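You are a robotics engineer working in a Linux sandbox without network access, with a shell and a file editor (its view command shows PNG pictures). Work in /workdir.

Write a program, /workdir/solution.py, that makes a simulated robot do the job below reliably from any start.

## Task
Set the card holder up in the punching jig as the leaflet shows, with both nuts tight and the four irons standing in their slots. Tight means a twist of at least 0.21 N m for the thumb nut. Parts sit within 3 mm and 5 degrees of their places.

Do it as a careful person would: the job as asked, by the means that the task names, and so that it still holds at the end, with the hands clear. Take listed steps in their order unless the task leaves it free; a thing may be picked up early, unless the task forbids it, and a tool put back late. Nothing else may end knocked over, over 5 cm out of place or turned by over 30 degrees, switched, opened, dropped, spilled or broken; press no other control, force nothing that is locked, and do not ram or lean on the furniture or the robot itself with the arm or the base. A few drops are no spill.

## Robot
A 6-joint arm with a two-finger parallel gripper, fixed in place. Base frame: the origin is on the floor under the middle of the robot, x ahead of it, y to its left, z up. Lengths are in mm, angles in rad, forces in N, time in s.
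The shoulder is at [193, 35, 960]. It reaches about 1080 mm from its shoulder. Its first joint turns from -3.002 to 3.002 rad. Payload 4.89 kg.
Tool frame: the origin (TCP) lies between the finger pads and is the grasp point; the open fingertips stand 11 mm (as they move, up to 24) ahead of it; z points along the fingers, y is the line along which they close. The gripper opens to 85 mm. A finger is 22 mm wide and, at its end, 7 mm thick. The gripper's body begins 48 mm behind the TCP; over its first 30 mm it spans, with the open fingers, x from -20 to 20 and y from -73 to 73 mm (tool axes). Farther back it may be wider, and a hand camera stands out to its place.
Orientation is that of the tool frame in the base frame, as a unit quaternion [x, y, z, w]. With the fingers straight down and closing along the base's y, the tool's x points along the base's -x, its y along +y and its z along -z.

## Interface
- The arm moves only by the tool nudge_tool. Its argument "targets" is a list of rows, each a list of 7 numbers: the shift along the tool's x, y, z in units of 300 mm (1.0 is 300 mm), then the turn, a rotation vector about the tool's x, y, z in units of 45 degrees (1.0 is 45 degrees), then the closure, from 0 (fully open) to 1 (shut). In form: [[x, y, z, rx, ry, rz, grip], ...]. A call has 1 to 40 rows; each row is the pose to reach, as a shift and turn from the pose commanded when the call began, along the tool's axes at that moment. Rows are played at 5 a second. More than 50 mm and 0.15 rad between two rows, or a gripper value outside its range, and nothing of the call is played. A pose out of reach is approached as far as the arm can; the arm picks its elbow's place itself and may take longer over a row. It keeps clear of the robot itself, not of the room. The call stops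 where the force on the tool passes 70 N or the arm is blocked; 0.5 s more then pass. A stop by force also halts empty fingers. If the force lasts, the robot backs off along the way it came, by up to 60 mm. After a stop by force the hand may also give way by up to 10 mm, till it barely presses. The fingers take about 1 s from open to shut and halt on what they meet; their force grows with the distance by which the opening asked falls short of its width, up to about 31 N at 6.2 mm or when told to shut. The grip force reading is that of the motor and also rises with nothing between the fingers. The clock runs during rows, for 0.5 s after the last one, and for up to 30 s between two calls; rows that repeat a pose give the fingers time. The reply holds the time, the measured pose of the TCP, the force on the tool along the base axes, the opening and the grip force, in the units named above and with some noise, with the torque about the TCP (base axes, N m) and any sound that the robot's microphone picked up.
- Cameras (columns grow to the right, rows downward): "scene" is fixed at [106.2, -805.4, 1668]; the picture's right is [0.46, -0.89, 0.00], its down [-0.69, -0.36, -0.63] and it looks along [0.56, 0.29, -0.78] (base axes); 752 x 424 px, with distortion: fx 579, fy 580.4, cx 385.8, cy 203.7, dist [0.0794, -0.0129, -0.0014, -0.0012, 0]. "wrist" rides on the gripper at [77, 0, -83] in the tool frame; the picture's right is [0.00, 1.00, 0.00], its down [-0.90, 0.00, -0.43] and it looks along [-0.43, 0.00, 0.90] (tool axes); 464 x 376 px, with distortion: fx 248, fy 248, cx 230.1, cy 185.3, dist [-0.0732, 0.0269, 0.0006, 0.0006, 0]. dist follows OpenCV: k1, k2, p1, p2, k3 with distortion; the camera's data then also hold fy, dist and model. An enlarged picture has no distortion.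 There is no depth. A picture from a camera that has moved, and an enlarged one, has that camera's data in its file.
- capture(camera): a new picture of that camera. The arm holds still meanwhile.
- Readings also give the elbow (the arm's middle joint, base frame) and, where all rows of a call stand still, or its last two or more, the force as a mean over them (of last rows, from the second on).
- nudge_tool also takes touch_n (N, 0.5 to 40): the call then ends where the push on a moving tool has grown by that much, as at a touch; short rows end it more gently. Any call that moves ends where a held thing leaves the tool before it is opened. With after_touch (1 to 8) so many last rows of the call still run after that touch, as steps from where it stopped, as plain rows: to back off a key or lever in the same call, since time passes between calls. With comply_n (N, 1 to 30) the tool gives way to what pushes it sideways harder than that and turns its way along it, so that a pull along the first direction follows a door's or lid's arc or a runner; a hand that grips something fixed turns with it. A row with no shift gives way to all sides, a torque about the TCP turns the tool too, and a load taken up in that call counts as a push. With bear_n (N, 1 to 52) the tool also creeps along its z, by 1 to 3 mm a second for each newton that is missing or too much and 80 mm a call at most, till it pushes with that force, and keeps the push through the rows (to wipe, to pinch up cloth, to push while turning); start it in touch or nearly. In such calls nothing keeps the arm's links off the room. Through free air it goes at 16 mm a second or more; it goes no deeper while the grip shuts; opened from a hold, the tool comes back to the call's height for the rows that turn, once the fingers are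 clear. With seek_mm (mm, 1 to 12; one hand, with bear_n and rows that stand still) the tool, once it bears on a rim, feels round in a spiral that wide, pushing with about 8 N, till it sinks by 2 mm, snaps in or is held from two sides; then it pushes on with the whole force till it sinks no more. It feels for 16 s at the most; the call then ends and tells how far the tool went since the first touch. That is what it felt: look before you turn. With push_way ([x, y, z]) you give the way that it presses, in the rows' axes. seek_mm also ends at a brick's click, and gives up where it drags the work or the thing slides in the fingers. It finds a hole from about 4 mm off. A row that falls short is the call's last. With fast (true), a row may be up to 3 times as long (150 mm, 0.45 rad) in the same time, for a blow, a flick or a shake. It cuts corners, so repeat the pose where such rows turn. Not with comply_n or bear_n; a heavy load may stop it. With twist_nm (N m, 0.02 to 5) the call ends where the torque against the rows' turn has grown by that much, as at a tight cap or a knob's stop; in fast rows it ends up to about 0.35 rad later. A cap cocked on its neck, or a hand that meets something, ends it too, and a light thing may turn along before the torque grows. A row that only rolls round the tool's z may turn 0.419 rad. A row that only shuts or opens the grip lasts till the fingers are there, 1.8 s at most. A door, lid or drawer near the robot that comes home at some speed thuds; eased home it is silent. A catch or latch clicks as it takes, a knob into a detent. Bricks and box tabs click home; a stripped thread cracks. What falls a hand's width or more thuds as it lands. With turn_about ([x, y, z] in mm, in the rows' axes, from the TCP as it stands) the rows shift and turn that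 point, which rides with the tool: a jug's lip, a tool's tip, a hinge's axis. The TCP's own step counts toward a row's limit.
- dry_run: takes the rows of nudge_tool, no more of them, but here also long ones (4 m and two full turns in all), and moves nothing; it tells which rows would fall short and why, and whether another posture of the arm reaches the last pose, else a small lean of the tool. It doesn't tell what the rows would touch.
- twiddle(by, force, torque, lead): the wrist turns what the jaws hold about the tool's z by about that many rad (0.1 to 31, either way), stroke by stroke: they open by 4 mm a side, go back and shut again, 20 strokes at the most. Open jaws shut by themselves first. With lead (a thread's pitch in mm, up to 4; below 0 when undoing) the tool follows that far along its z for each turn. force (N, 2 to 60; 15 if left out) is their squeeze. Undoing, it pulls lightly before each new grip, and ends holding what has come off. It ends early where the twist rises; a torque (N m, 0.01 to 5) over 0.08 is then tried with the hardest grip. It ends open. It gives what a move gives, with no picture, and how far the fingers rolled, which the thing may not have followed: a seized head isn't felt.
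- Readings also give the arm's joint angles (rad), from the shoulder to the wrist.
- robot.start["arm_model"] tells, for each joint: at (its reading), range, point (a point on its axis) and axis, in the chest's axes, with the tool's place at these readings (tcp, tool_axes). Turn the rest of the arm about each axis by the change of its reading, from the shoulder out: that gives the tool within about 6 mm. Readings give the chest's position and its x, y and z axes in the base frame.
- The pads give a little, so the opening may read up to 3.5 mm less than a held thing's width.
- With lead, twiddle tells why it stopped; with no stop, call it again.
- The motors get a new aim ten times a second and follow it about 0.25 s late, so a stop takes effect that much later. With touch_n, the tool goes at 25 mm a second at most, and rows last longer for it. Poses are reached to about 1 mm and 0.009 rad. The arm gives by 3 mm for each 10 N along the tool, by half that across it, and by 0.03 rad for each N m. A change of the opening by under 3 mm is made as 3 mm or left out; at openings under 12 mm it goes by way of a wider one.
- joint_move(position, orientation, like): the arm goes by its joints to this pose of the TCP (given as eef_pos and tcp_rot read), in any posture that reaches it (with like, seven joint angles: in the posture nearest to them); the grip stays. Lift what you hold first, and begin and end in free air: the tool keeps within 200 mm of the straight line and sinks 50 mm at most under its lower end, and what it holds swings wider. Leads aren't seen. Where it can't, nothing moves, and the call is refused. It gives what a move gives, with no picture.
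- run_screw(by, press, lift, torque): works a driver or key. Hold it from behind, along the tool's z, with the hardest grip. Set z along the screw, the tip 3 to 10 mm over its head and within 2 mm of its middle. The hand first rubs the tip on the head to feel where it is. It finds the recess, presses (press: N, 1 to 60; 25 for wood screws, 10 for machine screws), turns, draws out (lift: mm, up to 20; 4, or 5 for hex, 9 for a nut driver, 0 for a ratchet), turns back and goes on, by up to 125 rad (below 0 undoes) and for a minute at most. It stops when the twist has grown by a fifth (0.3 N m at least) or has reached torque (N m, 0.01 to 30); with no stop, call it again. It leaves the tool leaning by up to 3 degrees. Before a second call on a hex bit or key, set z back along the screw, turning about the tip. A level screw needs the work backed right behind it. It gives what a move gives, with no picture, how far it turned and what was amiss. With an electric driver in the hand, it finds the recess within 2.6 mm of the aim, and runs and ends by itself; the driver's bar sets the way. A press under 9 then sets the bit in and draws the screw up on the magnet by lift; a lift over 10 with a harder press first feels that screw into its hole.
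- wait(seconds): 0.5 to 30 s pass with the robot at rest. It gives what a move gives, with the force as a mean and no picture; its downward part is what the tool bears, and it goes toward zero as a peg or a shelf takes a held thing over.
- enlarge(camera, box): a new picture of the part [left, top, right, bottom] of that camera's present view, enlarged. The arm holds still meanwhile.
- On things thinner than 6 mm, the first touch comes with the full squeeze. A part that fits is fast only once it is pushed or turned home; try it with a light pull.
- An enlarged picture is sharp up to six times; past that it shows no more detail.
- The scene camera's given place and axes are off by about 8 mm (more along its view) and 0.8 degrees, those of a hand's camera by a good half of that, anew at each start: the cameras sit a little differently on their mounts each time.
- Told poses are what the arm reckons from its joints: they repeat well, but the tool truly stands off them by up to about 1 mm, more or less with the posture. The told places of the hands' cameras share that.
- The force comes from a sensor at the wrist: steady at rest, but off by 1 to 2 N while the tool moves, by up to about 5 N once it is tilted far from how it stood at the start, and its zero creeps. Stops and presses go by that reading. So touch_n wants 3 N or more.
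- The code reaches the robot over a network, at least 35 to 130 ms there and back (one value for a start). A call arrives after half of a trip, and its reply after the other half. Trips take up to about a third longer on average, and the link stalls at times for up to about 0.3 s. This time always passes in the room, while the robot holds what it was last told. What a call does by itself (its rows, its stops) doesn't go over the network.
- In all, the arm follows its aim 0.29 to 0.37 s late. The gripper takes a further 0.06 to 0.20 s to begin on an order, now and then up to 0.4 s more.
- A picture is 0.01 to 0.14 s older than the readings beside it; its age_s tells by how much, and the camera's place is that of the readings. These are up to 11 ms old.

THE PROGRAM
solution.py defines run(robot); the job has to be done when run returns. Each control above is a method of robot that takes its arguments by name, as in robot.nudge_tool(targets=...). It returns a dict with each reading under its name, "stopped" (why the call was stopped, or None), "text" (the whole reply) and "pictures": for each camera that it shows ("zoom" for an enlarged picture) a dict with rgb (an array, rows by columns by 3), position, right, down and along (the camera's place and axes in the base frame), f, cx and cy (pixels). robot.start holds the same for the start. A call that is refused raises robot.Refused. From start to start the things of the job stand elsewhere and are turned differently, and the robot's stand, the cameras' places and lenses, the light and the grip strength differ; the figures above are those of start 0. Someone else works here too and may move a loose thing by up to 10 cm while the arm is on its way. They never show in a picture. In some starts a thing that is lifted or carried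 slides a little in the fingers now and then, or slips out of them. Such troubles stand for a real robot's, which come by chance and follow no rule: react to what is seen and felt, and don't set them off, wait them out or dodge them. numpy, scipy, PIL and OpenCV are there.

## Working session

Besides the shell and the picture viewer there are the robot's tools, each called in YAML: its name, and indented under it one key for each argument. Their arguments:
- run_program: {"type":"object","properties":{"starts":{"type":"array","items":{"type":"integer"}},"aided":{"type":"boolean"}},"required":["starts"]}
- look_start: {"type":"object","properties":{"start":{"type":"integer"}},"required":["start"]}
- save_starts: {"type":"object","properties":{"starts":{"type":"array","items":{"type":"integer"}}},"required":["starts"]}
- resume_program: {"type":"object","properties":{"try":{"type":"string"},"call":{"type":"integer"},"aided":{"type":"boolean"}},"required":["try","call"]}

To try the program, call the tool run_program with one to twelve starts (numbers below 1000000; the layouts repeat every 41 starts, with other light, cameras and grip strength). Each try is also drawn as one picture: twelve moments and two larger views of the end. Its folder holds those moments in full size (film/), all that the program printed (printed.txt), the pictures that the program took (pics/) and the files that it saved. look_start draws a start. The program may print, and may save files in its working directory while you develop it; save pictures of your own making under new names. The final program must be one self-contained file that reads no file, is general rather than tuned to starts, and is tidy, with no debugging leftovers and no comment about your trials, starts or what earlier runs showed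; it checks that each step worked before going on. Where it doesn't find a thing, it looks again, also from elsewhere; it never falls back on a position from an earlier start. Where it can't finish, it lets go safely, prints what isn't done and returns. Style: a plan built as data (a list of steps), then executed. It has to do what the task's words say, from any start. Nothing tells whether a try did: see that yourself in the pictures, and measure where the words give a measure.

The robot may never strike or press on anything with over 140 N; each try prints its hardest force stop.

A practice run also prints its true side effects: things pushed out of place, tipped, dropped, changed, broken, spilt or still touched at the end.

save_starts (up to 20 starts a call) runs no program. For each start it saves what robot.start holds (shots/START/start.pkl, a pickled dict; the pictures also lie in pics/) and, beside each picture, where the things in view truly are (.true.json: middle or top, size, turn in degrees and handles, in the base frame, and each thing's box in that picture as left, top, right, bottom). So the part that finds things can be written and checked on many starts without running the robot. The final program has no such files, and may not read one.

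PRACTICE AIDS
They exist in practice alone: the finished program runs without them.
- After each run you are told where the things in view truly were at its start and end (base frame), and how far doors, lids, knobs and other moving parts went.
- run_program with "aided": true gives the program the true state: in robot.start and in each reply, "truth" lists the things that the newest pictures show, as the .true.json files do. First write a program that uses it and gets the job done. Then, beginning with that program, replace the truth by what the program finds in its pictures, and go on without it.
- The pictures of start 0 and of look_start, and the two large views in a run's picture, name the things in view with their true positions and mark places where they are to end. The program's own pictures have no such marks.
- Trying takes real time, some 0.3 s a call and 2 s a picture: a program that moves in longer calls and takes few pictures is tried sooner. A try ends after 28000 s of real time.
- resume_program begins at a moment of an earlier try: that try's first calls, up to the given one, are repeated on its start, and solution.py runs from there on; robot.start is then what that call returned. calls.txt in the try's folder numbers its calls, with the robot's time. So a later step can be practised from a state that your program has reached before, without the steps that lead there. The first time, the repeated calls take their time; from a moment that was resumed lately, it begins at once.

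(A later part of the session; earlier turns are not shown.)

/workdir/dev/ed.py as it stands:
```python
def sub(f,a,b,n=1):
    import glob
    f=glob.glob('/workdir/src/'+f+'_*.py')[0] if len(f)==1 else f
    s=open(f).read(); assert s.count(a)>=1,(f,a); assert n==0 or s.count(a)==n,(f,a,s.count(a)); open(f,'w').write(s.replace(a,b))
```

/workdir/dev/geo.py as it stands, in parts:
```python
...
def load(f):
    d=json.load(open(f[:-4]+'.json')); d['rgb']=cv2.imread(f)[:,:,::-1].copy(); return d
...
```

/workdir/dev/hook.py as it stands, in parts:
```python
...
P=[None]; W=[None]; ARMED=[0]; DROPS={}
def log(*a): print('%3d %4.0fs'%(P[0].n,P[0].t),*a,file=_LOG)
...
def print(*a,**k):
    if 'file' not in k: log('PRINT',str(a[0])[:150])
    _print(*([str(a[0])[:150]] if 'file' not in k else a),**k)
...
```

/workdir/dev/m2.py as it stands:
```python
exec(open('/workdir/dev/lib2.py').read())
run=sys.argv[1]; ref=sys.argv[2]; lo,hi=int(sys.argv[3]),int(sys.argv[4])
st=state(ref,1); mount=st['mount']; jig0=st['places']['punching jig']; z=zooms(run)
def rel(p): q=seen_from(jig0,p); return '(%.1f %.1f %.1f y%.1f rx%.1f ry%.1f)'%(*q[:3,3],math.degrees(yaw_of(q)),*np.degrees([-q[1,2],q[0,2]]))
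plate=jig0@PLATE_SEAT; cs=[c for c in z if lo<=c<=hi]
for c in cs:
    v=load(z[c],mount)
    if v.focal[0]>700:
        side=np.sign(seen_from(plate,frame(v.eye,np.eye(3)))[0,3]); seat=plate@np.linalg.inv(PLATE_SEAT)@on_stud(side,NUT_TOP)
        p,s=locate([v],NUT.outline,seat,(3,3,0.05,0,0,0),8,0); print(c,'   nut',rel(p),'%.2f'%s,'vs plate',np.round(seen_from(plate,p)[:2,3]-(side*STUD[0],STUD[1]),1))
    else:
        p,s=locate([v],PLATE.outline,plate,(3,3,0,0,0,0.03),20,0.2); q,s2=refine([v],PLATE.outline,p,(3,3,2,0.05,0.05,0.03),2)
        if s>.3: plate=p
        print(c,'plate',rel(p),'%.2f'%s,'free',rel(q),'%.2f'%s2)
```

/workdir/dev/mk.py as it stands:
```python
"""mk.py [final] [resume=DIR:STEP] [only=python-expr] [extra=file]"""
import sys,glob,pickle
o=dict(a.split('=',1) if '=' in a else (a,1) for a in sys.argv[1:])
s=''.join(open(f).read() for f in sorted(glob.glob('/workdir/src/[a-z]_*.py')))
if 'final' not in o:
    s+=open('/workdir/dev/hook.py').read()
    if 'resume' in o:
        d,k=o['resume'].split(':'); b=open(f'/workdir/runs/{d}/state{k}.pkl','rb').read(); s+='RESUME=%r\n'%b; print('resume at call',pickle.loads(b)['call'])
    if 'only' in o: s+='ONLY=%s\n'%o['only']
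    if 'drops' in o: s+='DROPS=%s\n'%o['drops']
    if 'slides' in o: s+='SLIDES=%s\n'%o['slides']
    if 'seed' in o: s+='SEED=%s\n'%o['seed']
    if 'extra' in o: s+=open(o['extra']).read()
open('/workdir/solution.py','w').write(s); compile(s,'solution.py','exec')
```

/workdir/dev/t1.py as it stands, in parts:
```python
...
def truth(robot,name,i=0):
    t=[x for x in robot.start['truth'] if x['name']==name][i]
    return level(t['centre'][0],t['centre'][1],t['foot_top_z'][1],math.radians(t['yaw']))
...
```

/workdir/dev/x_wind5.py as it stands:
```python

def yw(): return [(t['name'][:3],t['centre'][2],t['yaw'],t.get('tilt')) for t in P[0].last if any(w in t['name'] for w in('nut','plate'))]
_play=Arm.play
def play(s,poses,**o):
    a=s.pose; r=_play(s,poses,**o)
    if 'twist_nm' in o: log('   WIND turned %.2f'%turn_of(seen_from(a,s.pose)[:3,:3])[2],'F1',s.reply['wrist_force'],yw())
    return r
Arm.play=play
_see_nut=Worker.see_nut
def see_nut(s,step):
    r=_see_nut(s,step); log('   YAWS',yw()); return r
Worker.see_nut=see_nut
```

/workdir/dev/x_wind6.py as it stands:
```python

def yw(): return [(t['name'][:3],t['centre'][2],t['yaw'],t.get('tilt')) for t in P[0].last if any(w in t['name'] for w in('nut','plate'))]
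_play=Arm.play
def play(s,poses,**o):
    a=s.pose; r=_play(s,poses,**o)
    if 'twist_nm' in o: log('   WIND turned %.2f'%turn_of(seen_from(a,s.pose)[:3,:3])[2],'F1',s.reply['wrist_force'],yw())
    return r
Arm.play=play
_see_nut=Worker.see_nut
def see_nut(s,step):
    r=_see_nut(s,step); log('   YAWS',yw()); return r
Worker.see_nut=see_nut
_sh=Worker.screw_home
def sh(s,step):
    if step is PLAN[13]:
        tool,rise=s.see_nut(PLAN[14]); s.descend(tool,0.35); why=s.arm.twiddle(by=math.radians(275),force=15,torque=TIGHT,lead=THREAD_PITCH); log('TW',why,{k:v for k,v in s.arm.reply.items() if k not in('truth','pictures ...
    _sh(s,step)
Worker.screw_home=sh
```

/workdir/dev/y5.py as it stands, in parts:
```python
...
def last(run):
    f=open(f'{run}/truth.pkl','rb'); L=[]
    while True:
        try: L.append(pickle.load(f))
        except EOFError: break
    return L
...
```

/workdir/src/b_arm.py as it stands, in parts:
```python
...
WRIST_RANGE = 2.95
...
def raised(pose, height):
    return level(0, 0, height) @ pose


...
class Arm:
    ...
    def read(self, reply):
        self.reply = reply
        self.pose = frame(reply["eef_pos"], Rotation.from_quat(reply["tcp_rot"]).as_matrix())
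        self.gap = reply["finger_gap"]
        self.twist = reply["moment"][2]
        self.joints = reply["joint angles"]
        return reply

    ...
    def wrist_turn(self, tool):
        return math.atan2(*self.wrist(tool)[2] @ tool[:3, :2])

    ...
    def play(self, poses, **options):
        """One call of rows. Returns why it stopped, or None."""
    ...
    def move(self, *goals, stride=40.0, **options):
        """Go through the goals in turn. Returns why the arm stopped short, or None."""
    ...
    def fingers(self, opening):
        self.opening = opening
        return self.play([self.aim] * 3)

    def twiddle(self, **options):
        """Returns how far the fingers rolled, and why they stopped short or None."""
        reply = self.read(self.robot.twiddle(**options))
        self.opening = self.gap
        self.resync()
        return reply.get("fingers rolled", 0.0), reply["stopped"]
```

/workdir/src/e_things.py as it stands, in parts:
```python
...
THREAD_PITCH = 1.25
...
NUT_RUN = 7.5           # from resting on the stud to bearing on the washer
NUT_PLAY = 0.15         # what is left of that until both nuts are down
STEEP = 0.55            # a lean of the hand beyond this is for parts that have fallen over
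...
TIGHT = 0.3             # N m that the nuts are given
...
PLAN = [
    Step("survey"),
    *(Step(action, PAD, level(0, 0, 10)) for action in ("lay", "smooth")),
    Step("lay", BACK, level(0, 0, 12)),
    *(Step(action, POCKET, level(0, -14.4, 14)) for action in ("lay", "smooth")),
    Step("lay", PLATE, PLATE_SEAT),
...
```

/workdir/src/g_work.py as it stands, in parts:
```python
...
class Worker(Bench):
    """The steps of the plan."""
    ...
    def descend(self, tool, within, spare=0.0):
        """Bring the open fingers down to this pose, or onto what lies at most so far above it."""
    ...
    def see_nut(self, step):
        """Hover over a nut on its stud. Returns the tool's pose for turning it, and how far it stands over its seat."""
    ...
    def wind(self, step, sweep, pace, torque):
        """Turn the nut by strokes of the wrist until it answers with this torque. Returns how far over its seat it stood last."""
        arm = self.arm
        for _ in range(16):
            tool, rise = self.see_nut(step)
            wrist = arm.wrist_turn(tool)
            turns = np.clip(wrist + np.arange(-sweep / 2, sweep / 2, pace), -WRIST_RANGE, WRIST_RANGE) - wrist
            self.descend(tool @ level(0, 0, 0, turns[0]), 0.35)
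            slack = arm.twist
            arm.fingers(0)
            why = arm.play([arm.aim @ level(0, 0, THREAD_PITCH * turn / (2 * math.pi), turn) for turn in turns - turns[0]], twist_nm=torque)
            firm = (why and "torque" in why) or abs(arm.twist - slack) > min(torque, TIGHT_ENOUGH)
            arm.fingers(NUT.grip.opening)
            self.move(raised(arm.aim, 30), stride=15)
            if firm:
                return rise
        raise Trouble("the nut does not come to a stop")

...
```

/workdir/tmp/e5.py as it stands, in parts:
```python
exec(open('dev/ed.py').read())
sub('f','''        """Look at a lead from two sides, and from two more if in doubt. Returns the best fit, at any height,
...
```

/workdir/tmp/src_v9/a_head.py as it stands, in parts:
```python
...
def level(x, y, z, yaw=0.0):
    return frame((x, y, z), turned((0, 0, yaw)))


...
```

```bash
cd /workdir && grep -A75 "STEP 20" runs/069_start514/log.txt | grep -v "YAWS\|MOMENT" | cut -c1-190 | head -90
```

```text
416  918s STEP 20 stand the left narrow stitching iron (real 1278s)
419  923s  found [484.4 -424.5 860.1 y-95.4 t0.0] 1.00 T[-0.4 -1.5 -0.1] y0 t1
423  931s    STOP nudge_tool stopped in row 5: the held thing left the tool; the commanded pose is  [484.4, -424.4, 889.2]
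423  931s PRINT stand the left narrow stitching iron: the arm stopped: stopped in row 5: the held thing left the tool; the commanded pose is now the measured one
431  941s  study [484.4 -424.5 860.1 y-95.4 t0.0] -> OK [485.6 -425.5 860.1 y-97.0 t0.1] margin 0.53 T[-0.5 -0.4 -0.1] y1 t0
434  946s  found [485.9 -425.2 860.4 y-96.6 t0.0] 1.00 T[-0.9 -0.8 -0.4] y1 t0
443  962s  held  steady 1.00 drop -0.0 ahead 0.3 best 1.00 gap 7.9 T[ 1.  -1.  -1.8] y-1 t0
447  966s  held  steady 0.92 drop -0.1 ahead -0.3 best 0.92 gap 7.9 T[ 0.7 -1.1 -1.9] y-1 t0
453  979s  insert short 1.7 [0.  0.1] [0.2, -2.2, 1.0]
454  980s  lean [0.4, 2.4, 0.9] [ 0.1  0.9 -0. ]
457  984s  placed [-0.2 -2.2 0.1 y0.2 t2.9] 1.00 T[-0.8 -2.   0.2] y0 t2
457  984s STEP 21 stand the right narrow stitching iron (real 1343s)
460  989s  found [476.1 -514.4 860.1 y-95.3 t0.0] 0.96 T[-0.1 -1.6 -0.1] y0 t1
470 1007s  held  steady 1.00 drop -0.1 ahead -1.6 best 1.00 gap 7.9 T[ 0.1 -0.6 -0.5] y0 t0
474 1011s  held  steady 0.96 drop -0.1 ahead -0.0 best 0.96 gap 7.9 T[-0.3 -1.4 -0.1] y0 t0
477 1020s  insert short 0.4 [-0.1 -0.2] [0.9, -2.1, 0.3]
478 1021s  lean [0.6, 2.1, 0.3] [-0.   0.5 -0. ]
481 1025s  placed [-0.3 -2.2 0.2 y0.4 t2.7] 1.00 T[-0.4 -1.3  0.2] y0 t1
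481 1025s STEP 22 stand the left wide stitching iron (real 1388s)
484 1030s  found [481.6 -470.7 860.1 y-95.4 t0.0] 1.00 T[-0.6 -0.3 -0.1] y0 t0
493 1045s  held  steady 0.90 drop -0.0 ahead 0.3 best 0.90 gap 7.9 T[-0.1 -0.5  0.2] y0 t0
497 1049s  held  steady 0.71 drop -0.0 ahead 0.2 best 0.71 gap 7.9 T[-1.2 -1.5  0.2] y0 t0
506 1067s  insert short -0.2 [-0.2  0.7] [0.5, -1.8, 0.4]
507 1068s  lean [-3.3, -0.9, 0.0] [-0.8  0.6  0. ]
510 1072s  placed [-0.1 2.7 0.1 y-0.0 t2.1] 1.00 T[ 0.  -1.3 -0.8] y0 t2
510 1072s STEP 23 stand the right wide stitching iron (real 1440s)
514 1078s  found [471.8 -560.1 860.2 y-95.6 t0.0] 1.00 T[ 0.2 -0.9 -0.2] y1 t1
523 1095s  held  steady 1.00 drop -0.0 ahead 0.5 best 1.00 gap 7.9 T[-1.2 -1.4 -0.3] y-1 t0
527 1101s  held  steady 0.71 drop -0.0 ahead -0.1 best 0.71 gap 7.9 T[-1.1 -0.8 -0.4] y-1 t0
530 1110s  insert short -0.1 [ 0.5 -0.2] [0.6, -2.6, 0.9]
531 1111s  lean [-3.3, -2.2, 0.7] [-0.5  0.3 -0. ]
534 1115s  placed [-0.1 1.9 0.0 y-0.1 t1.5] 0.98 T[ 0.1 -0.8 -0.8] y0 t1
534 1115s STEP 24 check the left narrow stitching iron (real 1484s)
534 1115s SABOTAGE stand the left narrow stitching iron
581 1198s  put down [483.0 -420.1 887.5 y-95.5 t0.0]
581 1198s SABOTAGE done
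594 1209s  study [701.2 -100.2 880.9 y-9.0 t2.9] -> no [686.1 -98.8 855.8 y-11.8 t0.1] margin -0.31 T[  0.8 -91.2  25.2] y3 t2
600 1213s  leads 606,28,t90 720,-165,t90 724,-142,t90 718,-168,t90 724,-135,t90 649,-149,t90
607 1223s  study [595.8 -23.4 764.8 y78.3 t90.0] -> no [593.6 -12.7 746.9 y-125.0 t91.4] margin -0.28 T[  83.  -228.8   79.9] y-64 t2
616 1235s  study [711.1 -217.1 761.8 y170.5 t90.0] -> no [700.4 -192.3 801.9 y164.7 t75.8] margin -0.27 T[-27.  -46.7  39. ] y6 t2
630 1256s  study [716.1 -99.0 801.0 y-4.0 t77.6] -> no [716.4 -94.0 806.5 y-40.9 t90.6] margin -0.13 T[-21.5 -44.1  20.9] y32 t2
630 1256s  study [732.8 -90.1 761.8 y-10.1 t90.0] -> no [716.4 -94.0 806.5 y-40.9 t90.6] margin -0.13 T[-21.5 -44.1  20.9] y32 t2
644 1277s  study [717.8 -101.0 796.1 y81.4 t96.3] -> no [722.5 -85.8 794.0 y80.6 t98.0] margin -0.00 T[-25.1 -53.3  26.7] y-90 t2
644 1277s  study [725.5 -116.5 764.8 y-97.9 t90.0] -> no [722.5 -85.8 794.0 y80.6 t98.0] margin -0.00 T[-25.1 -53.3  26.7] y-90 t2
656 1296s  study [699.3 -198.6 803.0 y-94.4 t96.8] -> no [704.4 -188.5 798.9 y170.8 t90.5] margin -0.08 T[-25.8 -53.3  28.6] y0 t2
656 1296s  study [715.1 -186.4 764.8 y80.5 t90.0] -> no [699.3 -198.6 803.0 y-94.4 t96.8] margin -0.04 T[-18.6 -43.1  18.7] y85 t2
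667 1315s  study [636.5 -200.2 780.1 y-49.0 t90.7] -> no [635.7 -199.9 780.9 y17.9 t89.3] margin -0.28 T[ 41.5 -41.7  47.8] y-27 t2
667 1315s  study [648.3 -201.8 764.8 y89.2 t90.0] -> no [636.5 -200.2 780.1 y-49.0 t90.7] margin -0.24 T[ 43.5 -41.8  47.2] y40 t2
673 1322s  leads 727,-134,t90 728,-133,t90 722,-163,t90
688 1344s  study [716.9 -98.2 800.7 y78.3 t97.5] -> no [722.2 -85.8 795.2 y84.2 t98.3] margin -0.04 T[-24.8 -53.3  25.3] y87 t2
688 1344s  study [736.2 -82.8 764.8 y-100.1 t90.0] -> no [722.2 -85.8 795.2 y84.2 t98.3] margin -0.04 T[-24.8 -53.3  25.3] y87 t2
702 1365s  study [696.6 -193.7 815.2 y162.5 t68.6] -> no [699.8 -186.9 812.4 y163.7 t69.9] margin -0.09 T[-26.6 -50.4  33.7] y7 t2
702 1365s  study [719.7 -184.4 761.8 y170.5 t90.0] -> no [696.6 -193.7 815.2 y162.5 t68.6] margin -0.03 T[-24.4 -42.9  31.9] y9 t2
710 1377s  study [713.1 -215.1 764.8 y80.5 t90.0] -> no [699.3 -192.2 806.0 y165.1 t76.5] margin -0.27 T[-25.5 -47.1  34.3] y6 t2
717 1384s  leads 687,-53,t90
734 1408s  study [636.8 -41.7 754.5 y-51.0 t89.8] -> no [634.7 -50.5 757.5 y76.6 t99.8] margin -0.46 T[   2.  -127.6   61.5] y-86 t2
734 1408s  study [635.3 -45.0 764.8 y-8.7 t90.0] -> no [636.8 -41.7 754.5 y-51.0 t89.8] margin -0.20 T[  -1.4 -138.7   73.7] y42 t2
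741 1416s  leads 863,-342,t90 738,-121,t90 863,-344,t90 728,-179,t90 732,-150,t90 711,-147,t90
755 1437s  study [716.6 -77.8 817.0 y-3.6 t73.7] -> no [714.1 -92.9 815.6 y84.1 t82.2] margin -0.09 T[-22.1 -45.3  19.5] y87 t2
755 1437s  study [744.9 -69.1 764.8 y-97.9 t90.0] -> no [716.6 -77.8 817.0 y-3.6 t73.7] margin -0.02 T[-26.4 -61.9  25.7] y-5 t2
770 1460s  study [698.0 -204.8 809.9 y164.5 t71.1] -> no [696.7 -183.6 820.9 y160.4 t63.5] margin -0.15 T[-25.3 -50.8  30.5] y11 t2
770 1460s  study [717.8 -230.7 764.8 y78.3 t90.0] -> no [696.7 -183.6 820.9 y160.4 t63.5] margin -0.15 T[-25.3 -50.8  30.5] y11 t2
784 1482s  study [714.1 -99.3 812.2 y-4.6 t76.2] -> no [723.3 -80.2 796.6 y65.9 t84.3] margin -0.13 T[-26.8 -58.4  36.6] y-75 t2
784 1482s  study [741.5 -98.8 764.8 y-100.1 t90.0] -> no [723.3 -80.2 796.6 y65.9 t84.3] margin -0.13 T[-26.8 -58.4  36.6] y-75 t2
799 1505s  study [705.4 -197.7 784.6 y86.7 t100.2] -> no [706.0 -189.2 792.7 y84.5 t102.7] margin -0.05 T[-23.5 -51.8  23.8] y87 t2
799 1505s  study [702.4 -199.1 761.8 y170.5 t90.0] -> no [706.0 -189.2 792.7 y84.5 t102.7] margin -0.05 T[-23.5 -51.8  23.8] y87 t2
805 1511s  leads 736,-116,t90 712,-134,t90
819 1532s  study [702.1 -200.1 793.2 y76.8 t87.9] -> no [706.5 -180.4 788.9 y169.8 t88.2] margin -0.11 T[-28.7 -61.2  40.7] y1 t2
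819 1532s  study [705.7 -186.0 764.8 y82.7 t90.0] -> no [706.5 -180.4 788.9 y169.8 t88.2] margin -0.11 T[-28.7 -61.2  40.7] y1 t2
825 1538s  leads 721,-158,t90 608,31,t90 721,-156,t90 717,-180,t90
839 1561s  study [714.7 -99.6 804.4 y-3.4 t75.5] -> no [718.2 -84.6 804.4 y78.6 t82.9] margin -0.12 T[-23.5 -53.9  30.1] y-88 t2
839 1561s  study [728.2 -105.8 761.8 y-7.9 t90.0] -> no [714.7 -99.6 804.4 y-3.4 t75.5] margin -0.10 T[-24.9 -39.6  36.8] y-6 t2
854 1584s  study [714.5 -99.9 805.3 y-3.5 t75.7] -> no [717.1 -86.3 807.5 y32.4 t88.9] margin -0.09 T[-23.  -51.7  21.5] y-41 t2
854 1584s  study [728.2 -104.5 764.8 y-97.9 t90.0] -> no [717.1 -86.3 807.5 y32.4 t88.9] margin -0.09 T[-23.  -51.7  21.5] y-41 t2
868 1606s  study [715.2 -113.1 796.9 y-6.0 t82.7] -> no [716.8 -93.4 803.2 y80.9 t80.4] margin -0.13 T[-23.1 -45.3  33.6] y-90 t2
868 1606s  study [724.2 -128.5 761.8 y-7.9 t90.0] -> no [716.8 -93.4 803.2 y80.9 t80.4] margin -0.13 T[-23.1 -45.3  33.6] y-90 t2
```

```bash
cd /workdir && for s in 514 496 505; do echo == $s; grep "placed\|feel" runs/069_start$s/log.txt | head -11 | cut -c11-75 | tr '\n' '|'; echo; sed -n '/STEP 13/,/STEP 20/p' runs/069_start$s/log.txt | grep -v "YAWS\|STOP\|nut rise" | cut -c1-150; done
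```

```text
== 514
 feel -0.2| placed [0.4 -0.7 0.6 y0.1 t0.0] 0.79 T[-0.7 -0.9  0.2] y-0 t0| feel -0.2| feel -0.1| placed [0.3 0.0 0.6 y-0.0 t0.0] 0.80 T[-0.7 -1.   0.2] y-0 t0| placed [-0.7 0.1 0.6 y0.2 t0.0] 0.88 T[-0.3 -0.1  0.2] y-0 t0| feel -0.9| feel -0.7| placed [-0.2 0.2 0.3 y0.1 t0.0] 0.83 T[ 0.6 -0.6 -1.8] y-0 t0| placed [0.1 -0.1 -0.3 y0.0 t0.0] 0.72 T[-1.  -0.6 -0.3] y-30 t1| placed [0.3 0.4 -0.3 y0.0 t0.0] 0.73 T[-1.  -1.  -0.3] y-29 t1|
324  764s STEP 13 screw home the left thumb nut (real 1035s)
332  782s    MOMENT [0.23, 0.05, -0.02] 27.1 25.2
332  782s    WIND turned 1.91 F1 [0.4, -1.5, 0.1] [('cle', 798.0, -99.0, 1), ('thu', 803.0, -92.0, 0), ('thu', 803.0, 19.0, 0)]
334  784s STEP 14 screw home the right thumb nut (real 1071s)
345  801s    MOMENT [0.09, 0.1, -0.12] 27.1 24.9
345  801s    WIND turned 0.01 F1 [0.9, -1.1, -0.1] [('cle', 798.0, -99.0, 0), ('thu', 803.0, -92.0, 0), ('thu', 803.0, 14.0, 0)]
347  804s STEP 15 tighten the left thumb nut (real 1091s)
355  825s    MOMENT [0.2, 0.04, 0.05] 27.1 24.8
355  825s    WIND turned 0.68 F1 [1.2, -2.0, 1.9] [('cle', 798.0, -99.0, 1), ('thu', 803.0, -131.0, 0), ('thu', 803.0, 14.0, 0)]
368  843s    MOMENT [0.13, 0.13, -0.02] 27.1 24.7
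368  843s    WIND turned 0.02 F1 [1.1, -1.1, -0.5] [('cle', 798.0, -99.0, 0), ('thu', 803.0, -123.0, 0), ('thu', 803.0, 17.0, 0)]
370  846s STEP 16 tighten the right thumb nut (real 1178s)
382  871s    MOMENT [0.15, 0.1, 0.27] 27.1 24.6
382  871s    WIND turned 0.67 F1 [2.4, -4.3, 0.8] [('cle', 798.0, -99.0, 0), ('thu', 803.0, -123.0, 0), ('thu', 803.0, -11.0, 0)]
384  874s STEP 17 retighten the left thumb nut (real 1222s)
395  889s    MOMENT [0.13, 0.09, -0.06] 27.1 25.0
395  889s    WIND turned 0.01 F1 [0.8, -1.6, 0.2] [('cle', 798.0, -99.0, 0), ('thu', 803.0, -123.0, 0), ('thu', 803.0, -11.0, 0)]
397  892s STEP 18 retighten the right thumb nut (real 1243s)
407  908s    MOMENT [0.17, 0.03, -0.04] 27.1 24.7
407  908s    WIND turned 0.19 F1 [0.0, -2.3, 0.6] [('cle', 798.0, -99.0, 0), ('thu', 803.0, -123.0, 0), ('thu', 803.0, -14.0, 0)]
409  912s STEP 19 gauge the clear guide plate (real 1273s)
416  918s  gauge [-0.2 0.2 0.0 y0.1 t0.0] -> [-0.4 -0.5 0.0 y0.0 t0.0] jig [0.5 0.9 0.0 y0.0 t0.0] 0.85 0.88 T[-0.8 -1.   0.2] y0 t0 T[-0.3 -0.5 -1.8]
416  918s STEP 20 stand the left narrow stitching iron (real 1278s)
== 496
 feel -7.5| placed [0.5 -0.1 0.2 y-0.2 t0.0] 0.90 T[ 0.7 -0.2  0.2] y-0 t0| feel -0.4| feel 0.0| placed [-0.1 -0.3 0.7 y-0.1 t0.0] 0.93 T[0.7 0.  0.2] y-0 t0| placed [-0.2 -0.1 0.1 y0.1 t0.0] 0.86 T[-0.1  0.1  0.2] y1 t0| feel -0.7| feel -0.7| placed [0.4 -0.1 0.3 y0.0 t0.0] 0.86 T[ 1.5 -0.5 -1.8] y-0 t0| placed [-0.6 0.2 -0.2 y0.0 t0.0] 0.77 T[ 0.3 -0.  -0.3] y-29 t0| placed [-0.9 0.2 -0.2 y-0.0 t0.0] 0.73 T[ 0.7  0.3 -0.3] y1 t0|
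338  803s STEP 13 screw home the left thumb nut (real 1018s)
351  828s    MOMENT [-0.03, 0.0, -0.07] 27.3 26.2
351  828s    WIND turned 2.03 F1 [-0.1, 0.2, -0.2] [('cle', 798.0, -8.0, 1), ('thu', 803.0, 172.0, 0), ('thu', 803.0, -48.0, 0)]
353  831s STEP 14 screw home the right thumb nut (real 1061s)
363  847s    MOMENT [-0.02, -0.01, -0.15] 26.9 26.6
363  847s    WIND turned 0.06 F1 [0.5, 0.8, 0.2] [('cle', 798.0, -8.0, 1), ('thu', 803.0, 172.0, 0), ('thu', 803.0, -49.0, 0)]
365  850s STEP 15 tighten the left thumb nut (real 1080s)
373  870s    MOMENT [0.01, 0.04, -0.18] 27.3 27.1
373  870s    WIND turned 0.57 F1 [0.8, -0.6, 0.5] [('cle', 798.0, -8.0, 0), ('thu', 803.0, 145.0, 0), ('thu', 803.0, -47.0, 0)]
375  873s STEP 16 tighten the right thumb nut (real 1132s)
384  895s    MOMENT [0.02, 0.09, 0.17] 27.3 27.4
384  895s    WIND turned 0.67 F1 [0.7, -0.6, -0.3] [('cle', 798.0, -8.0, 0), ('thu', 803.0, 147.0, 0), ('thu', 803.0, -71.0, 0)]
395  917s    MOMENT [-0.12, -0.09, -0.11] 27.3 26.9
395  917s    WIND turned 0.45 F1 [-0.9, 1.1, 1.4] [('cle', 798.0, -8.0, 0), ('thu', 803.0, 149.0, 0), ('thu', 803.0, -88.0, 0)]
397  920s STEP 17 retighten the left thumb nut (real 1227s)
405  937s    MOMENT [0.02, -0.01, 0.24] 27.9 26.9
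405  937s    WIND turned 0.67 F1 [-0.3, -0.1, -0.1] [('cle', 798.0, -8.0, 0), ('thu', 803.0, 149.0, 0), ('thu', 803.0, -88.0, 0)]
407  940s STEP 18 retighten the right thumb nut (real 1264s)
416  953s    MOMENT [-0.02, -0.05, -0.08] 27.5 26.5
416  953s    WIND turned 0.11 F1 [-0.3, 0.1, 0.0] [('cle', 798.0, -8.0, 0), ('thu', 803.0, 149.0, 0), ('thu', 803.0, -95.0, 0)]
418  956s STEP 19 gauge the clear guide plate (real 1289s)
425  963s  gauge [0.4 -0.1 0.0 y0.0 t0.0] -> [0.4 -0.1 0.0 y0.3 t0.0] jig [-0.2 -0.2 0.0 y-0.3 t0.0] 0.62 0.52 T[1.3 0.1 0.2] y-0 t0 T[ 0.9  0.3 -1.8]
425  963s STEP 20 stand the left narrow stitching iron (real 1294s)
== 505
 feel 5.5| placed [-0.4 -0.4 0.5 y0.1 t0.0] 0.92 T[-1.2  0.  -0.4] y0 t0| feel -0.3| feel -0.2| placed [-0.3 0.5 0.7 y0.2 t0.0] 0.90 T[-0.9  0.  -0.4] y0 t0| placed [-0.7 0.3 0.9 y0.2 t0.0] 0.88 T[-0.8 -1.  -0.4] y1 t0| feel -0.7| feel -0.8| placed [0.4 -0.1 0.1 y0.2 t0.0] 0.88 T[-1.3 -0.7 -2.4] y0 t0| placed [0.2 0.1 -0.3 y-0.0 t0.0] 0.77 T[-1.2 -0.4 -0.9] y-30 t0| placed [0.1 -0.6 -0.3 y-0.0 t0.0] 0.73 T[-1.4 -1.4 -0.9] y-30 t0|
285  740s STEP 13 screw home the left thumb nut (real 941s)
293  754s    MOMENT [0.07, 0.01, -0.02] 27.2 23.9
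293  754s    WIND turned 0.72 F1 [0.1, -0.5, 0.1] [('cle', 798.0, -90.0, 0), ('thu', 803.0, -14.0, 0), ('thu', 803.0, 29.0, 0)]
295  758s STEP 14 screw home the right thumb nut (real 967s)
303  771s    MOMENT [0.02, 0.04, -0.05] 27.2 24.7
303  771s    WIND turned 0.67 F1 [0.3, -0.3, -0.2] [('cle', 798.0, -90.0, 0), ('thu', 803.0, -14.0, 0), ('thu', 803.0, -11.0, 0)]
305  775s STEP 15 tighten the left thumb nut (real 991s)
313  793s    MOMENT [0.17, -0.06, -0.14] 27.2 25.0
313  793s    WIND turned 0.50 F1 [-0.1, -0.6, -0.3] [('cle', 798.0, -90.0, 0), ('thu', 803.0, -23.0, 0), ('thu', 803.0, -11.0, 0)]
315  796s STEP 16 tighten the right thumb nut (real 1032s)
324  816s    MOMENT [0.09, 0.05, -0.13] 27.2 24.9
324  816s    WIND turned 0.46 F1 [0.7, -0.7, -0.6] [('cle', 798.0, -90.0, 0), ('thu', 803.0, -23.0, 0), ('thu', 803.0, -20.0, 0)]
326  819s STEP 17 retighten the left thumb nut (real 1073s)
336  834s    MOMENT [0.2, 0.02, -0.03] 27.2 25.0
336  834s    WIND turned 0.05 F1 [0.8, -1.0, 0.0] [('cle', 798.0, -90.0, 0), ('thu', 803.0, -25.0, 0), ('thu', 803.0, -20.0, 0)]
338  838s STEP 18 retighten the right thumb nut (real 1096s)
346  849s    MOMENT [0.07, -0.04, -0.04] 27.7 25.0
346  849s    WIND turned 0.03 F1 [-0.2, -0.2, -0.1] [('cle', 798.0, -90.0, 0), ('thu', 803.0, -25.0, 0), ('thu', 803.0, -22.0, 0)]
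348  852s STEP 19 gauge the clear guide plate (real 1115s)
355  860s  gauge [0.4 -0.1 0.0 y0.2 t0.0] -> [0.5 0.1 0.0 y0.2 t0.0] jig [-0.0 -0.4 0.0 y-0.0 t0.0] 0.60 0.51 T[-1.  -0.6 -0.4] y-0 t0 T[-1.1 -1.2 -2.
355  860s STEP 20 stand the left narrow stitching iron (real 1122s)
```

```bash
cd /workdir && python3 dev/m2.py 069_start514 069_start514 255 410 2>&1 | grep -v "  nut" | cut -c1-170 | sed 's/plate.*free//' | tr '\n' ';'; echo; python3 dev/m2.py 069_start505 069_start505 255 350 2>&1 | grep -v "  nut" | sed 's/plate.*free//' | tr '\n' ';'; echo; python3 - <<'EOF'
import pickle
f=open('runs/069_start514/truth.pkl','rb')
while 1:
    n,tr=pickle.load(f)
    if n>336: break
for t in tr:
    if any(w in t['name'] for w in('nut','plate','pocket')): print(n,t)
EOF
sed -n '/^SLEEVES/,/^$/p;/def pocket_outline/,/^$/p' src/e_things.py; sed -n '164,168p' src/e_things.py
```

```text
262  (-0.5 -0.5 40.6 y-0.2 rx0.6 ry-0.2) 0.90;266  (-0.4 -0.4 40.1 y-0.2 rx-0.0 ry0.0) 0.00;276  (-1.0 -0.1 40.0 y-0.2 rx0.8 ry-0.0) 0.60;290  (-1.0 -0.4 40.0 y-0.5 rx0.9 ry-0.1) 0.62;303  (-0.8 -0.9 40.4 y-0.7 rx0.5 ry0.0) 0.88;311  (-0.8 -0.8 40.5 y-0.8 rx0.5 ry0.0) 0.90;323  (-1.0 -1.1 40.5 y-0.7 rx0.5 ry0.0) 0.93;327  (-0.7 -0.9 40.4 y-0.6 rx0.5 ry-0.1) 0.89;337  (-0.7 -1.5 40.4 y-0.6 rx0.8 ry-0.2) 0.92;350  (-0.6 -1.3 40.6 y-0.5 rx0.9 ry-0.3) 0.92;360  (-0.9 -1.6 40.2 y-0.5 rx1.0 ry-0.3) 0.93;373  (-1.0 -1.0 40.2 y-0.5 rx0.5 ry-0.1) 0.93;387  (-0.6 -1.0 40.1 y-0.4 rx0.6 ry-0.2) 0.92;400  (-1.0 -1.3 40.3 y-0.5 rx0.6 ry-0.0) 0.92;410  (-0.8 -1.2 40.5 y-0.6 rx0.5 ry0.0) 0.89;
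264  (0.3 0.9 40.2 y0.3 rx0.5 ry0.1) 0.87;276  (0.4 0.5 40.3 y0.3 rx0.4 ry0.1) 0.88;284  (0.3 0.6 40.1 y0.3 rx0.4 ry0.1) 0.91;288  (0.3 0.4 40.0 y0.4 rx0.5 ry-0.1) 0.91;298  (0.3 0.4 40.4 y0.3 rx0.4 ry0.0) 0.91;308  (0.5 0.5 39.9 y0.4 rx0.5 ry-0.1) 0.91;318  (0.5 0.5 40.2 y0.3 rx0.4 ry0.1) 0.88;329  (0.6 0.5 39.8 y0.3 rx0.6 ry-0.1) 0.91;341  (0.4 0.3 40.1 y0.3 rx0.4 ry0.1) 0.88;349  (0.3 0.4 40.2 y0.3 rx0.4 ry0.1) 0.87;
337 {'name': 'brown pocket panel', 'centre': [661.0, -138.0, 777.0], 'size': [100.0, 38.0, 2.0], 'yaw': -99.0, 'tilt': 0, 'foot_top_z': [775.0, 778.0]}
337 {'name': 'clear guide plate', 'centre': [675.0, -140.0, 798.0], 'size': [132.0, 67.0, 44.0], 'yaw': -99.0, 'tilt': 1, 'foot_top_z': [775.0, 820.0]}
337 {'name': 'thumb nut', 'centre': [670.0, -85.0, 803.0], 'size': [28.0, 28.0, 31.0], 'yaw': -92.0, 'tilt': 0, 'foot_top_z': [787.0, 818.0]}
337 {'name': 'thumb nut', 'centre': [653.0, -192.0, 803.0], 'size': [28.0, 28.0, 31.0], 'yaw': 19.0, 'tilt': 0, 'foot_top_z': [788.0, 819.0]}
def pocket_outline():
    xs = np.linspace(47, -47, 24)
    return joined([line((-50, 19, 0), (-50, -19, 0), 4, 4, 1.5), line((-50, -19, 0), (50, -19, 0), 4, 5, 1.5),
                   line((50, -19, 0), (50, 19, 0), 4, 4, 1.5), curve(np.c_[xs, 15 - 4 * np.cos(xs * math.pi / 50), 0 * xs], 1.5)])

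SLEEVES = [((side * 45.5, 19, 0), 5.37, 10.47) for side in (-1, 1)] + [((side * 16, -28, 0), 14.45, 5.38) for side in (-1, 1)]
STUD_TOPS = joined([ring(3.4, 16, (side * STUD[0], STUD[1], STUD_TOP - 0.5)) for side in (-1, 1)]).tinted((0.7, 0, 0))

              Grip(31, 48, 36, 4.3, squeeze=3, offset=-3.5), LEATHER_TRAY, ((125, 0, 14.5),), 3.8, warmth=(0.45, 9))
PLATE = Kind("clear guide plate",
             Solid([slabs((x, y, 0), (x, y, -20.6), at=at) for at, x, y in SLEEVES], 2.5, [GREEN, YELLOW],
                   [box(x - 1.72, y - 1.72, 2, 0.7, at).hollow() for at, x, y in SLEEVES]),
             (66, 34), 26.1, 2 * math.pi, Grip(20, 34, 30, 1.5, offset=2, turn=math.pi / 2), IRON_TRAY, ((-70, 30, 35.6),), 3.0,
```

```bash
cd /workdir && python3 - <<'EOF'
exec(open('dev/ed.py').read())
sub('e','NUT_PLAY = 0.15 ','NUT_PLAY = 0.1  ')
sub('g','''            why = arm.play([arm.aim @ level(0, 0, THREAD_PITCH * turn / (2 * math.pi), turn) for turn in turns - turns[0]], twist_nm=torque)
''','''            stroke = [arm.aim @ level(0, 0, THREAD_PITCH * turn / (2 * math.pi), turn) for turn in turns - turns[0]]
            why = arm.play(stroke, twist_nm=torque + max(0.0, arm.twist - slack))
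''')
EOF
cat > dev/x_probe.py <<'EOF'

def yw(): return [t['yaw'] for t in P[0].last if 'nut' in t['name']]
def probe(s,step):
    arm=s.arm
    tool,rise=s.see_nut(step)
    s.descend(tool@level(0,0,0,-0.35),0.35)
    m0=np.mean([P[0].wait(seconds=.5)['moment'] for _ in range(3)],0); arm.fingers(0); base=arm.aim; out=['%.2f%s'%(arm.twist-m0[2],yw())]
    for a in np.arange(0,.7,.04):
        arm.play([base@level(0,0,THREAD_PITCH*t/6.283,t) for t in a+np.array([.02,.04])]); out.append('%.2f%s'%(arm.twist-m0[2],yw()))
    log(' '.join(out).replace('.0,',',').replace('.0]',']').replace(', ',','))
    arm.fingers(40); s.move(raised(arm.aim,30),stride=15)
Worker.tighten=probe
EOF
python3 dev/mk.py resume=069_start514:17 'only=[17,18]' extra=dev/x_probe.py
```

```text
resume at call 384
```

resume_program:
  try: "069_start514"
  call: 409
  aided: true

```text
start 514: the program ran to its end; ended at 988 s after 63 calls; force stops 0; side effects: none; picture: runs/070_start514/film.png
truly, at the start (base frame, mm): punching jig middle [676.0, -141.0, 775.0], turned -99.0 degrees; punching pad middle [590.0, 304.0, 760.0], turned -99.0 degrees; tan back panel middle [567.0, 182.0, 764.0], turned -103.0 degrees; brown pocket panel middle [543.0, 59.0, 764.0], turned -98.0 degrees; clear guide plate middle [568.0, -379.0, 779.0], turned -95.0 degrees; fibre washer middle [497.0, -327.0, 765.0], turned -95.0 degrees; fibre washer middle [493.0, -377.0, 765.0], turned -95.0 degrees; narrow stitching iron middle [476.0, -516.0, 807.0], turned -95.0 degrees; narrow stitching iron middle [484.0, -426.0, 807.0], turned -95.0 degrees; wide stitching iron middle [472.0, -561.0, 807.0], turned -95.0 degrees; wide stitching iron middle [480.0, -471.0, 807.0], turned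 -95.0 degrees; thumb nut middle [562.0, -499.0, 770.0], turned -95.0 degrees; thumb nut middle [556.0, -558.0, 770.0], turned -95.0 degrees; iron tray middle [531.0, -446.0, 765.0], turned -95.0 degrees; punching leaflet middle [725.0, -557.0, 883.0], turned -102.0 degrees
truly, at the end (base frame, mm): punching jig middle [675.0, -141.0, 775.0], turned -99.0 degrees; punching pad middle [675.0, -141.0, 769.0], turned 81.0 degrees; tan back panel middle [676.0, -140.0, 775.0], turned 81.0 degrees; brown pocket panel middle [661.0, -138.0, 777.0], turned -99.0 degrees; clear guide plate middle [675.0, -140.0, 798.0], turned -99.0 degrees; fibre washer middle [670.0, -85.0, 785.0], turned -39.0 degrees; fibre washer middle [652.0, -192.0, 785.0], turned -39.0 degrees; narrow stitching iron middle [476.0, -516.0, 807.0], turned -95.0 degrees; narrow stitching iron middle [484.0, -426.0, 807.0], turned -95.0 degrees; wide stitching iron middle [472.0, -561.0, 807.0], turned -95.0 degrees; wide stitching iron middle [480.0, -471.0, 807.0], turned -95.0 degrees; thumb nut middle [670.0, -84.0, 803.0], turned -123.0 degrees; thumb nut middle [653.0, -192.0, 803.0], turned -23.0 degrees; tape backing scrap middle [888.0, -251.0, 750.0], its own corners [[872.0, -249.0, 750.0], [873.0, -258.0, 750.0], [902.0, -253.0, 750.0], [900.0, -246.0, 750.0]], 100% lying open; pencil middle [924.0, -238.0, 754.0], turned -176.0 degrees; iron tray middle [531.0, -446.0, 765.0], turned -95.0 degrees
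```

```bash
cd /workdir && cat runs/070_start514/log.txt | cut -c1-600; python3 dev/mk.py resume=069_start496:17 'only=[17,18]' extra=dev/x_probe.py
```

```text
384    0s STEP 17 retighten the left thumb nut (real 1190s)
388  915s  nut rise 0.7 0.89 0.89 0.10
412  944s -0.07[-123,-14] 0.34[-123,-14] 0.36[-123,-14] 0.30[-123,-14] 0.25[-123,-14] 0.24[-123,-14] 0.21[-123,-14] 0.13[-123,-14] 0.15[-123,-14] 0.08[-123,-14] 0.08[-123,-14] 0.03[-123,-14] 0.12[-123,-14] 0.27[-123,-14] 0.35[-123,-14] 0.34[-123,-14] 0.29[-123,-14] 0.27[-123,-14] 0.22[-123,-14]
414  947s STEP 18 retighten the right thumb nut (real 1265s)
418  950s  nut rise 1.0 0.88 0.88 0.88
444  982s -0.01[-123,-14] 0.06[-123,-14] 0.05[-123,-14] 0.01[-123,-14] 0.08[-123,-14] 0.18[-123,-15] 0.25[-123,-16] 0.26[-123,-18] 0.28[-123,-19] 0.26[-123,-20] 0.27[-123,-21] 0.22[-123,-22] 0.23[-123,-22] 0.21[-123,-22] 0.18[-123,-22] 0.14[-123,-23] 0.14[-123,-23] 0.11[-123,-23] 0.07[-123,-23]
447  988s END real 1353s
resume at call 397
```

resume_program:
  try: "069_start496"
  call: 418
  aided: true

```text
start 496: the program ran to its end; ended at 1034 s after 63 calls; force stops 0; side effects: none; picture: runs/071_start496/film.png
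truly, at the start (base frame, mm): punching jig middle [640.0, -359.0, 775.0], turned -8.0 degrees; punching pad middle [629.0, 50.0, 760.0], turned -85.0 degrees; tan back panel middle [635.0, -75.0, 764.0], turned -89.0 degrees; brown pocket panel middle [642.0, -200.0, 764.0], turned -84.0 degrees; clear guide plate middle [614.0, -593.0, 779.0], turned -91.0 degrees; fibre washer middle [540.0, -546.0, 765.0], turned -91.0 degrees; fibre washer middle [539.0, -596.0, 765.0], turned -91.0 degrees; narrow stitching iron middle [532.0, -736.0, 807.0], turned -91.0 degrees; narrow stitching iron middle [534.0, -646.0, 807.0], turned -91.0 degrees; wide stitching iron middle [531.0, -781.0, 807.0], turned -91.0 degrees; wide stitching iron middle [533.0, -691.0, 807.0], turned -91.0 degrees; thumb nut middle [616.0, -713.0, 770.0], turned -91.0 degrees; thumb nut middle [615.0, -773.0, 770.0], turned -91.0 degrees; leather tray middle [635.0, -75.0, 756.0], turned -87.0 degrees
truly, at the end (base frame, mm): punching jig middle [639.0, -358.0, 775.0], turned -9.0 degrees; punching pad middle [640.0, -358.0, 769.0], turned -9.0 degrees; tan back panel middle [639.0, -359.0, 775.0], turned -9.0 degrees; brown pocket panel middle [637.0, -372.0, 777.0], turned -9.0 degrees; clear guide plate middle [640.0, -359.0, 798.0], turned -9.0 degrees; fibre washer middle [583.0, -363.0, 785.0], turned -130.0 degrees; fibre washer middle [691.0, -380.0, 785.0], turned -99.0 degrees; narrow stitching iron middle [532.0, -736.0, 807.0], turned -91.0 degrees; narrow stitching iron middle [534.0, -646.0, 807.0], turned -91.0 degrees; wide stitching iron middle [531.0, -781.0, 807.0], turned -91.0 degrees; wide stitching iron middle [533.0, -691.0, 807.0], turned -91.0 degrees; thumb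 nut middle [583.0, -363.0, 803.0], turned 148.0 degrees; thumb nut middle [691.0, -381.0, 803.0], turned -103.0 degrees; tape backing scrap middle [938.0, -451.0, 750.0], its own corners [[922.0, -449.0, 750.0], [923.0, -458.0, 750.0], [952.0, -453.0, 750.0], [950.0, -446.0, 750.0]], 100% lying open; pencil middle [974.0, -438.0, 754.0], turned -176.0 degrees; iron tray middle [582.0, -662.0, 765.0], turned -91.0 degrees
```

```bash
cd /workdir && cat runs/071_start496/log.txt | cut -c1-600
```

```text
397    0s STEP 17 retighten the left thumb nut (real 1221s)
401  959s  nut rise -0.1 0.85 0.87 0.83
425  989s 0.02[149,-95] 0.19[148,-95] 0.34[148,-94] 0.31[148,-94] 0.28[148,-94] 0.22[148,-94] 0.23[148,-94] 0.21[148,-94] 0.16[148,-94] 0.12[148,-94] 0.10[148,-94] 0.02[148,-94] 0.13[148,-94] 0.24[148,-94] 0.36[148,-94] 0.38[148,-94] 0.31[148,-94] 0.25[148,-94] 0.23[148,-94]
427  992s STEP 18 retighten the right thumb nut (real 1302s)
430  995s  glance punching jig 0.76 [-0.4 0.6 40.1 y-0.7 t0.0]
431  995s  nut rise 0.4 0.86 0.86 0.86
457 1028s -0.00[148,-94] 0.25[148,-95] 0.32[148,-96] 0.29[148,-98] 0.33[148,-100] 0.35[148,-101] 0.29[148,-101] 0.28[148,-101] 0.17[148,-102] 0.21[148,-102] 0.21[148,-102] 0.17[148,-102] 0.15[148,-102] 0.14[148,-102] 0.08[148,-102] 0.05[148,-102] 0.04[148,-102] 0.16[148,-103] 0.30[148,-103]
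460 1034s END real 1391s
```

```bash
cd /workdir && python3 - <<'EOF'
exec(open('dev/ed.py').read())
sub('e','NUT_PLAY = 0.1  ','NUT_PLAY = 0.06 ')
sub('g','max(0.0, arm.twist - slack))','max(0.0, slack - arm.twist))')
sub('g','''        for _ in range(16):
            tool, rise = self.see_nut(step)
            wrist = arm.wrist_turn(tool)
            turns = np.clip(wrist + np.arange(-sweep / 2, sweep / 2, pace), -WRIST_RANGE, WRIST_RANGE) - wrist
''','''        for middle in (0, 0.1, 0.2, -0.2, -0.1) * 3:
            tool, rise = self.see_nut(step)
            wrist = arm.wrist_turn(tool)
            turns = np.clip(wrist + middle + np.arange(-sweep / 2, sweep / 2, pace), -WRIST_RANGE, WRIST_RANGE) - wrist
''')
sub('g','''        """Turn the nut by strokes of the wrist until it answers with this torque. Returns how far over its seat it stood last."""''',
'''        """Turn the nut by strokes of the wrist, each ending elsewhere on the knurl, until it answers with this torque.
        Returns how far over its seat it stood last."""''')
EOF
grep -h MOMENT runs/0[4-6]*/log.txt | awk '{print int($NF)}' | sort -n | uniq -c | tr '\n' ';'; cp dev/x_wind5.py dev/x_wind6.py; cat >> dev/x_wind6.py <<'EOF'
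_sh=Worker.screw_home
def sh(s,step):
    if step is PLAN[13]:
        for st in PLAN[14],PLAN[13]:
            tool,rise=s.see_nut(st); s.descend(tool,0.35); log('TW',s.arm.twiddle(by=0.45,force=15,torque=TIGHT,lead=THREAD_PITCH))
    _sh(s,step)
Worker.screw_home=sh
EOF
python3 dev/mk.py resume=069_start514:13 'only=[13,14,15,16,17,18]' extra=dev/x_wind6.py
```

```text
      3 0;     15 22;     38 23;     26 24;     55 25;     51 26;     28 27;     37 28;     46 29;     31 30;      8 31;     18 32;     15 33;     39 34;     16 35;     40 36;     27 37;     24 38;     11 39;     22 40;      8 41;     16 42;     27 43;     32 44;      6 45;resume at call 324
```

resume_program:
  try: "069_start514"
  call: 324
  aided: true

```text
start 514: the program ran to its end; ended at 940 s after 97 calls; force stops 0; side effects: none; picture: runs/072_start514/film.png
truly, at the start (base frame, mm): punching jig middle [676.0, -141.0, 775.0], turned -99.0 degrees; punching pad middle [590.0, 304.0, 760.0], turned -99.0 degrees; tan back panel middle [567.0, 182.0, 764.0], turned -103.0 degrees; brown pocket panel middle [543.0, 59.0, 764.0], turned -98.0 degrees; clear guide plate middle [568.0, -379.0, 779.0], turned -95.0 degrees; fibre washer middle [497.0, -327.0, 765.0], turned -95.0 degrees; fibre washer middle [493.0, -377.0, 765.0], turned -95.0 degrees; narrow stitching iron middle [476.0, -516.0, 807.0], turned -95.0 degrees; narrow stitching iron middle [484.0, -426.0, 807.0], turned -95.0 degrees; wide stitching iron middle [472.0, -561.0, 807.0], turned -95.0 degrees; wide stitching iron middle [480.0, -471.0, 807.0], turned -95.0 degrees; thumb nut middle [562.0, -499.0, 770.0], turned -95.0 degrees; thumb nut middle [556.0, -558.0, 770.0], turned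 -95.0 degrees; iron tray middle [531.0, -446.0, 765.0], turned -95.0 degrees; punching leaflet middle [725.0, -557.0, 883.0], turned -102.0 degrees
truly, at the end (base frame, mm): punching jig middle [675.0, -141.0, 775.0], turned -99.0 degrees; punching pad middle [675.0, -141.0, 769.0], turned 81.0 degrees; tan back panel middle [676.0, -140.0, 775.0], turned 81.0 degrees; brown pocket panel middle [661.0, -138.0, 777.0], turned -99.0 degrees; clear guide plate middle [675.0, -140.0, 798.0], turned -99.0 degrees; fibre washer middle [670.0, -85.0, 785.0], turned -39.0 degrees; fibre washer middle [653.0, -192.0, 785.0], turned -42.0 degrees; narrow stitching iron middle [476.0, -516.0, 807.0], turned -95.0 degrees; narrow stitching iron middle [484.0, -426.0, 807.0], turned -95.0 degrees; wide stitching iron middle [472.0, -561.0, 807.0], turned -95.0 degrees; wide stitching iron middle [480.0, -471.0, 807.0], turned -95.0 degrees; thumb nut middle [670.0, -84.0, 803.0], turned -88.0 degrees; thumb nut middle [653.0, -192.0, 803.0], turned -15.0 degrees; tape backing scrap middle [888.0, -251.0, 750.0], its own corners [[872.0, -249.0, 750.0], [873.0, -258.0, 750.0], [902.0, -253.0, 750.0], [900.0, -246.0, 750.0]], 100% lying open; pencil middle [924.0, -238.0, 754.0], turned -176.0 degrees; iron tray middle [531.0, -446.0, 765.0], turned -95.0 degrees
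```

```bash
cd /workdir && cat runs/072_start514/log.txt | grep -v "STOP\|nut rise\|YAWS" | cut -c1-130; python3 dev/mk.py resume=069_start496:13 'only=[13,14,15,16,17,18]' extra=dev/x_wind6.py
```

```text
324    0s STEP 13 screw home the left thumb nut (real 940s)
336  784s TW (0.454, None)
347  804s TW (0.454, None)
358  824s    MOMENT [0.09, 0.06, -0.06] 27.6 24.9
358  824s    WIND turned 0.72 F1 [1.0, -0.7, 0.6] [('cle', 798.0, -99.0, 0), ('thu', 803.0, -47.0, 0), ('thu', 803.0, -7.0, 0)]
360  827s STEP 14 screw home the right thumb nut (real 1021s)
368  839s    MOMENT [0.18, 0.05, 0.0] 27.1 24.8
368  839s    WIND turned 0.03 F1 [0.9, -1.9, 0.6] [('cle', 798.0, -99.0, 0), ('thu', 803.0, -47.0, 0), ('thu', 803.0, -14.0, 0)]
370  842s STEP 15 tighten the left thumb nut (real 1039s)
378  863s    MOMENT [0.22, 0.1, 0.13] 27.1 24.8
378  863s    WIND turned 0.67 F1 [0.8, -1.6, 0.4] [('cle', 798.0, -99.0, 0), ('thu', 803.0, -72.0, 0), ('thu', 803.0, -14.0, 0)]
387  880s    MOMENT [0.21, 0.11, -0.05] 27.1 24.3
387  880s    WIND turned 0.27 F1 [0.4, -2.0, 0.1] [('cle', 798.0, -99.0, 0), ('thu', 803.0, -85.0, 0), ('thu', 803.0, -13.0, 0)]
389  883s STEP 16 tighten the right thumb nut (real 1121s)
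397  896s    MOMENT [0.09, 0.05, -0.08] 27.1 25.0
397  896s    WIND turned 0.20 F1 [0.2, -1.6, -0.7] [('cle', 798.0, -99.0, 0), ('thu', 803.0, -84.0, 0), ('thu', 803.0, -14.0, 0)]
399  899s STEP 17 retighten the left thumb nut (real 1145s)
407  916s    MOMENT [0.24, 0.12, -0.05] 27.1 24.5
407  916s    WIND turned 0.46 F1 [0.6, -1.6, -0.1] [('cle', 798.0, -99.0, 0), ('thu', 803.0, -89.0, 0), ('thu', 803.0, -14.0, 0)]
409  919s STEP 18 retighten the right thumb nut (real 1182s)
418  934s    MOMENT [0.18, 0.11, -0.04] 27.1 25.0
418  934s    WIND turned 0.22 F1 [1.3, -2.0, 0.4] [('cle', 798.0, -99.0, 0), ('thu', 803.0, -88.0, 0), ('thu', 803.0, -15.0, 0)]
421  940s END real 1212s
resume at call 338
```

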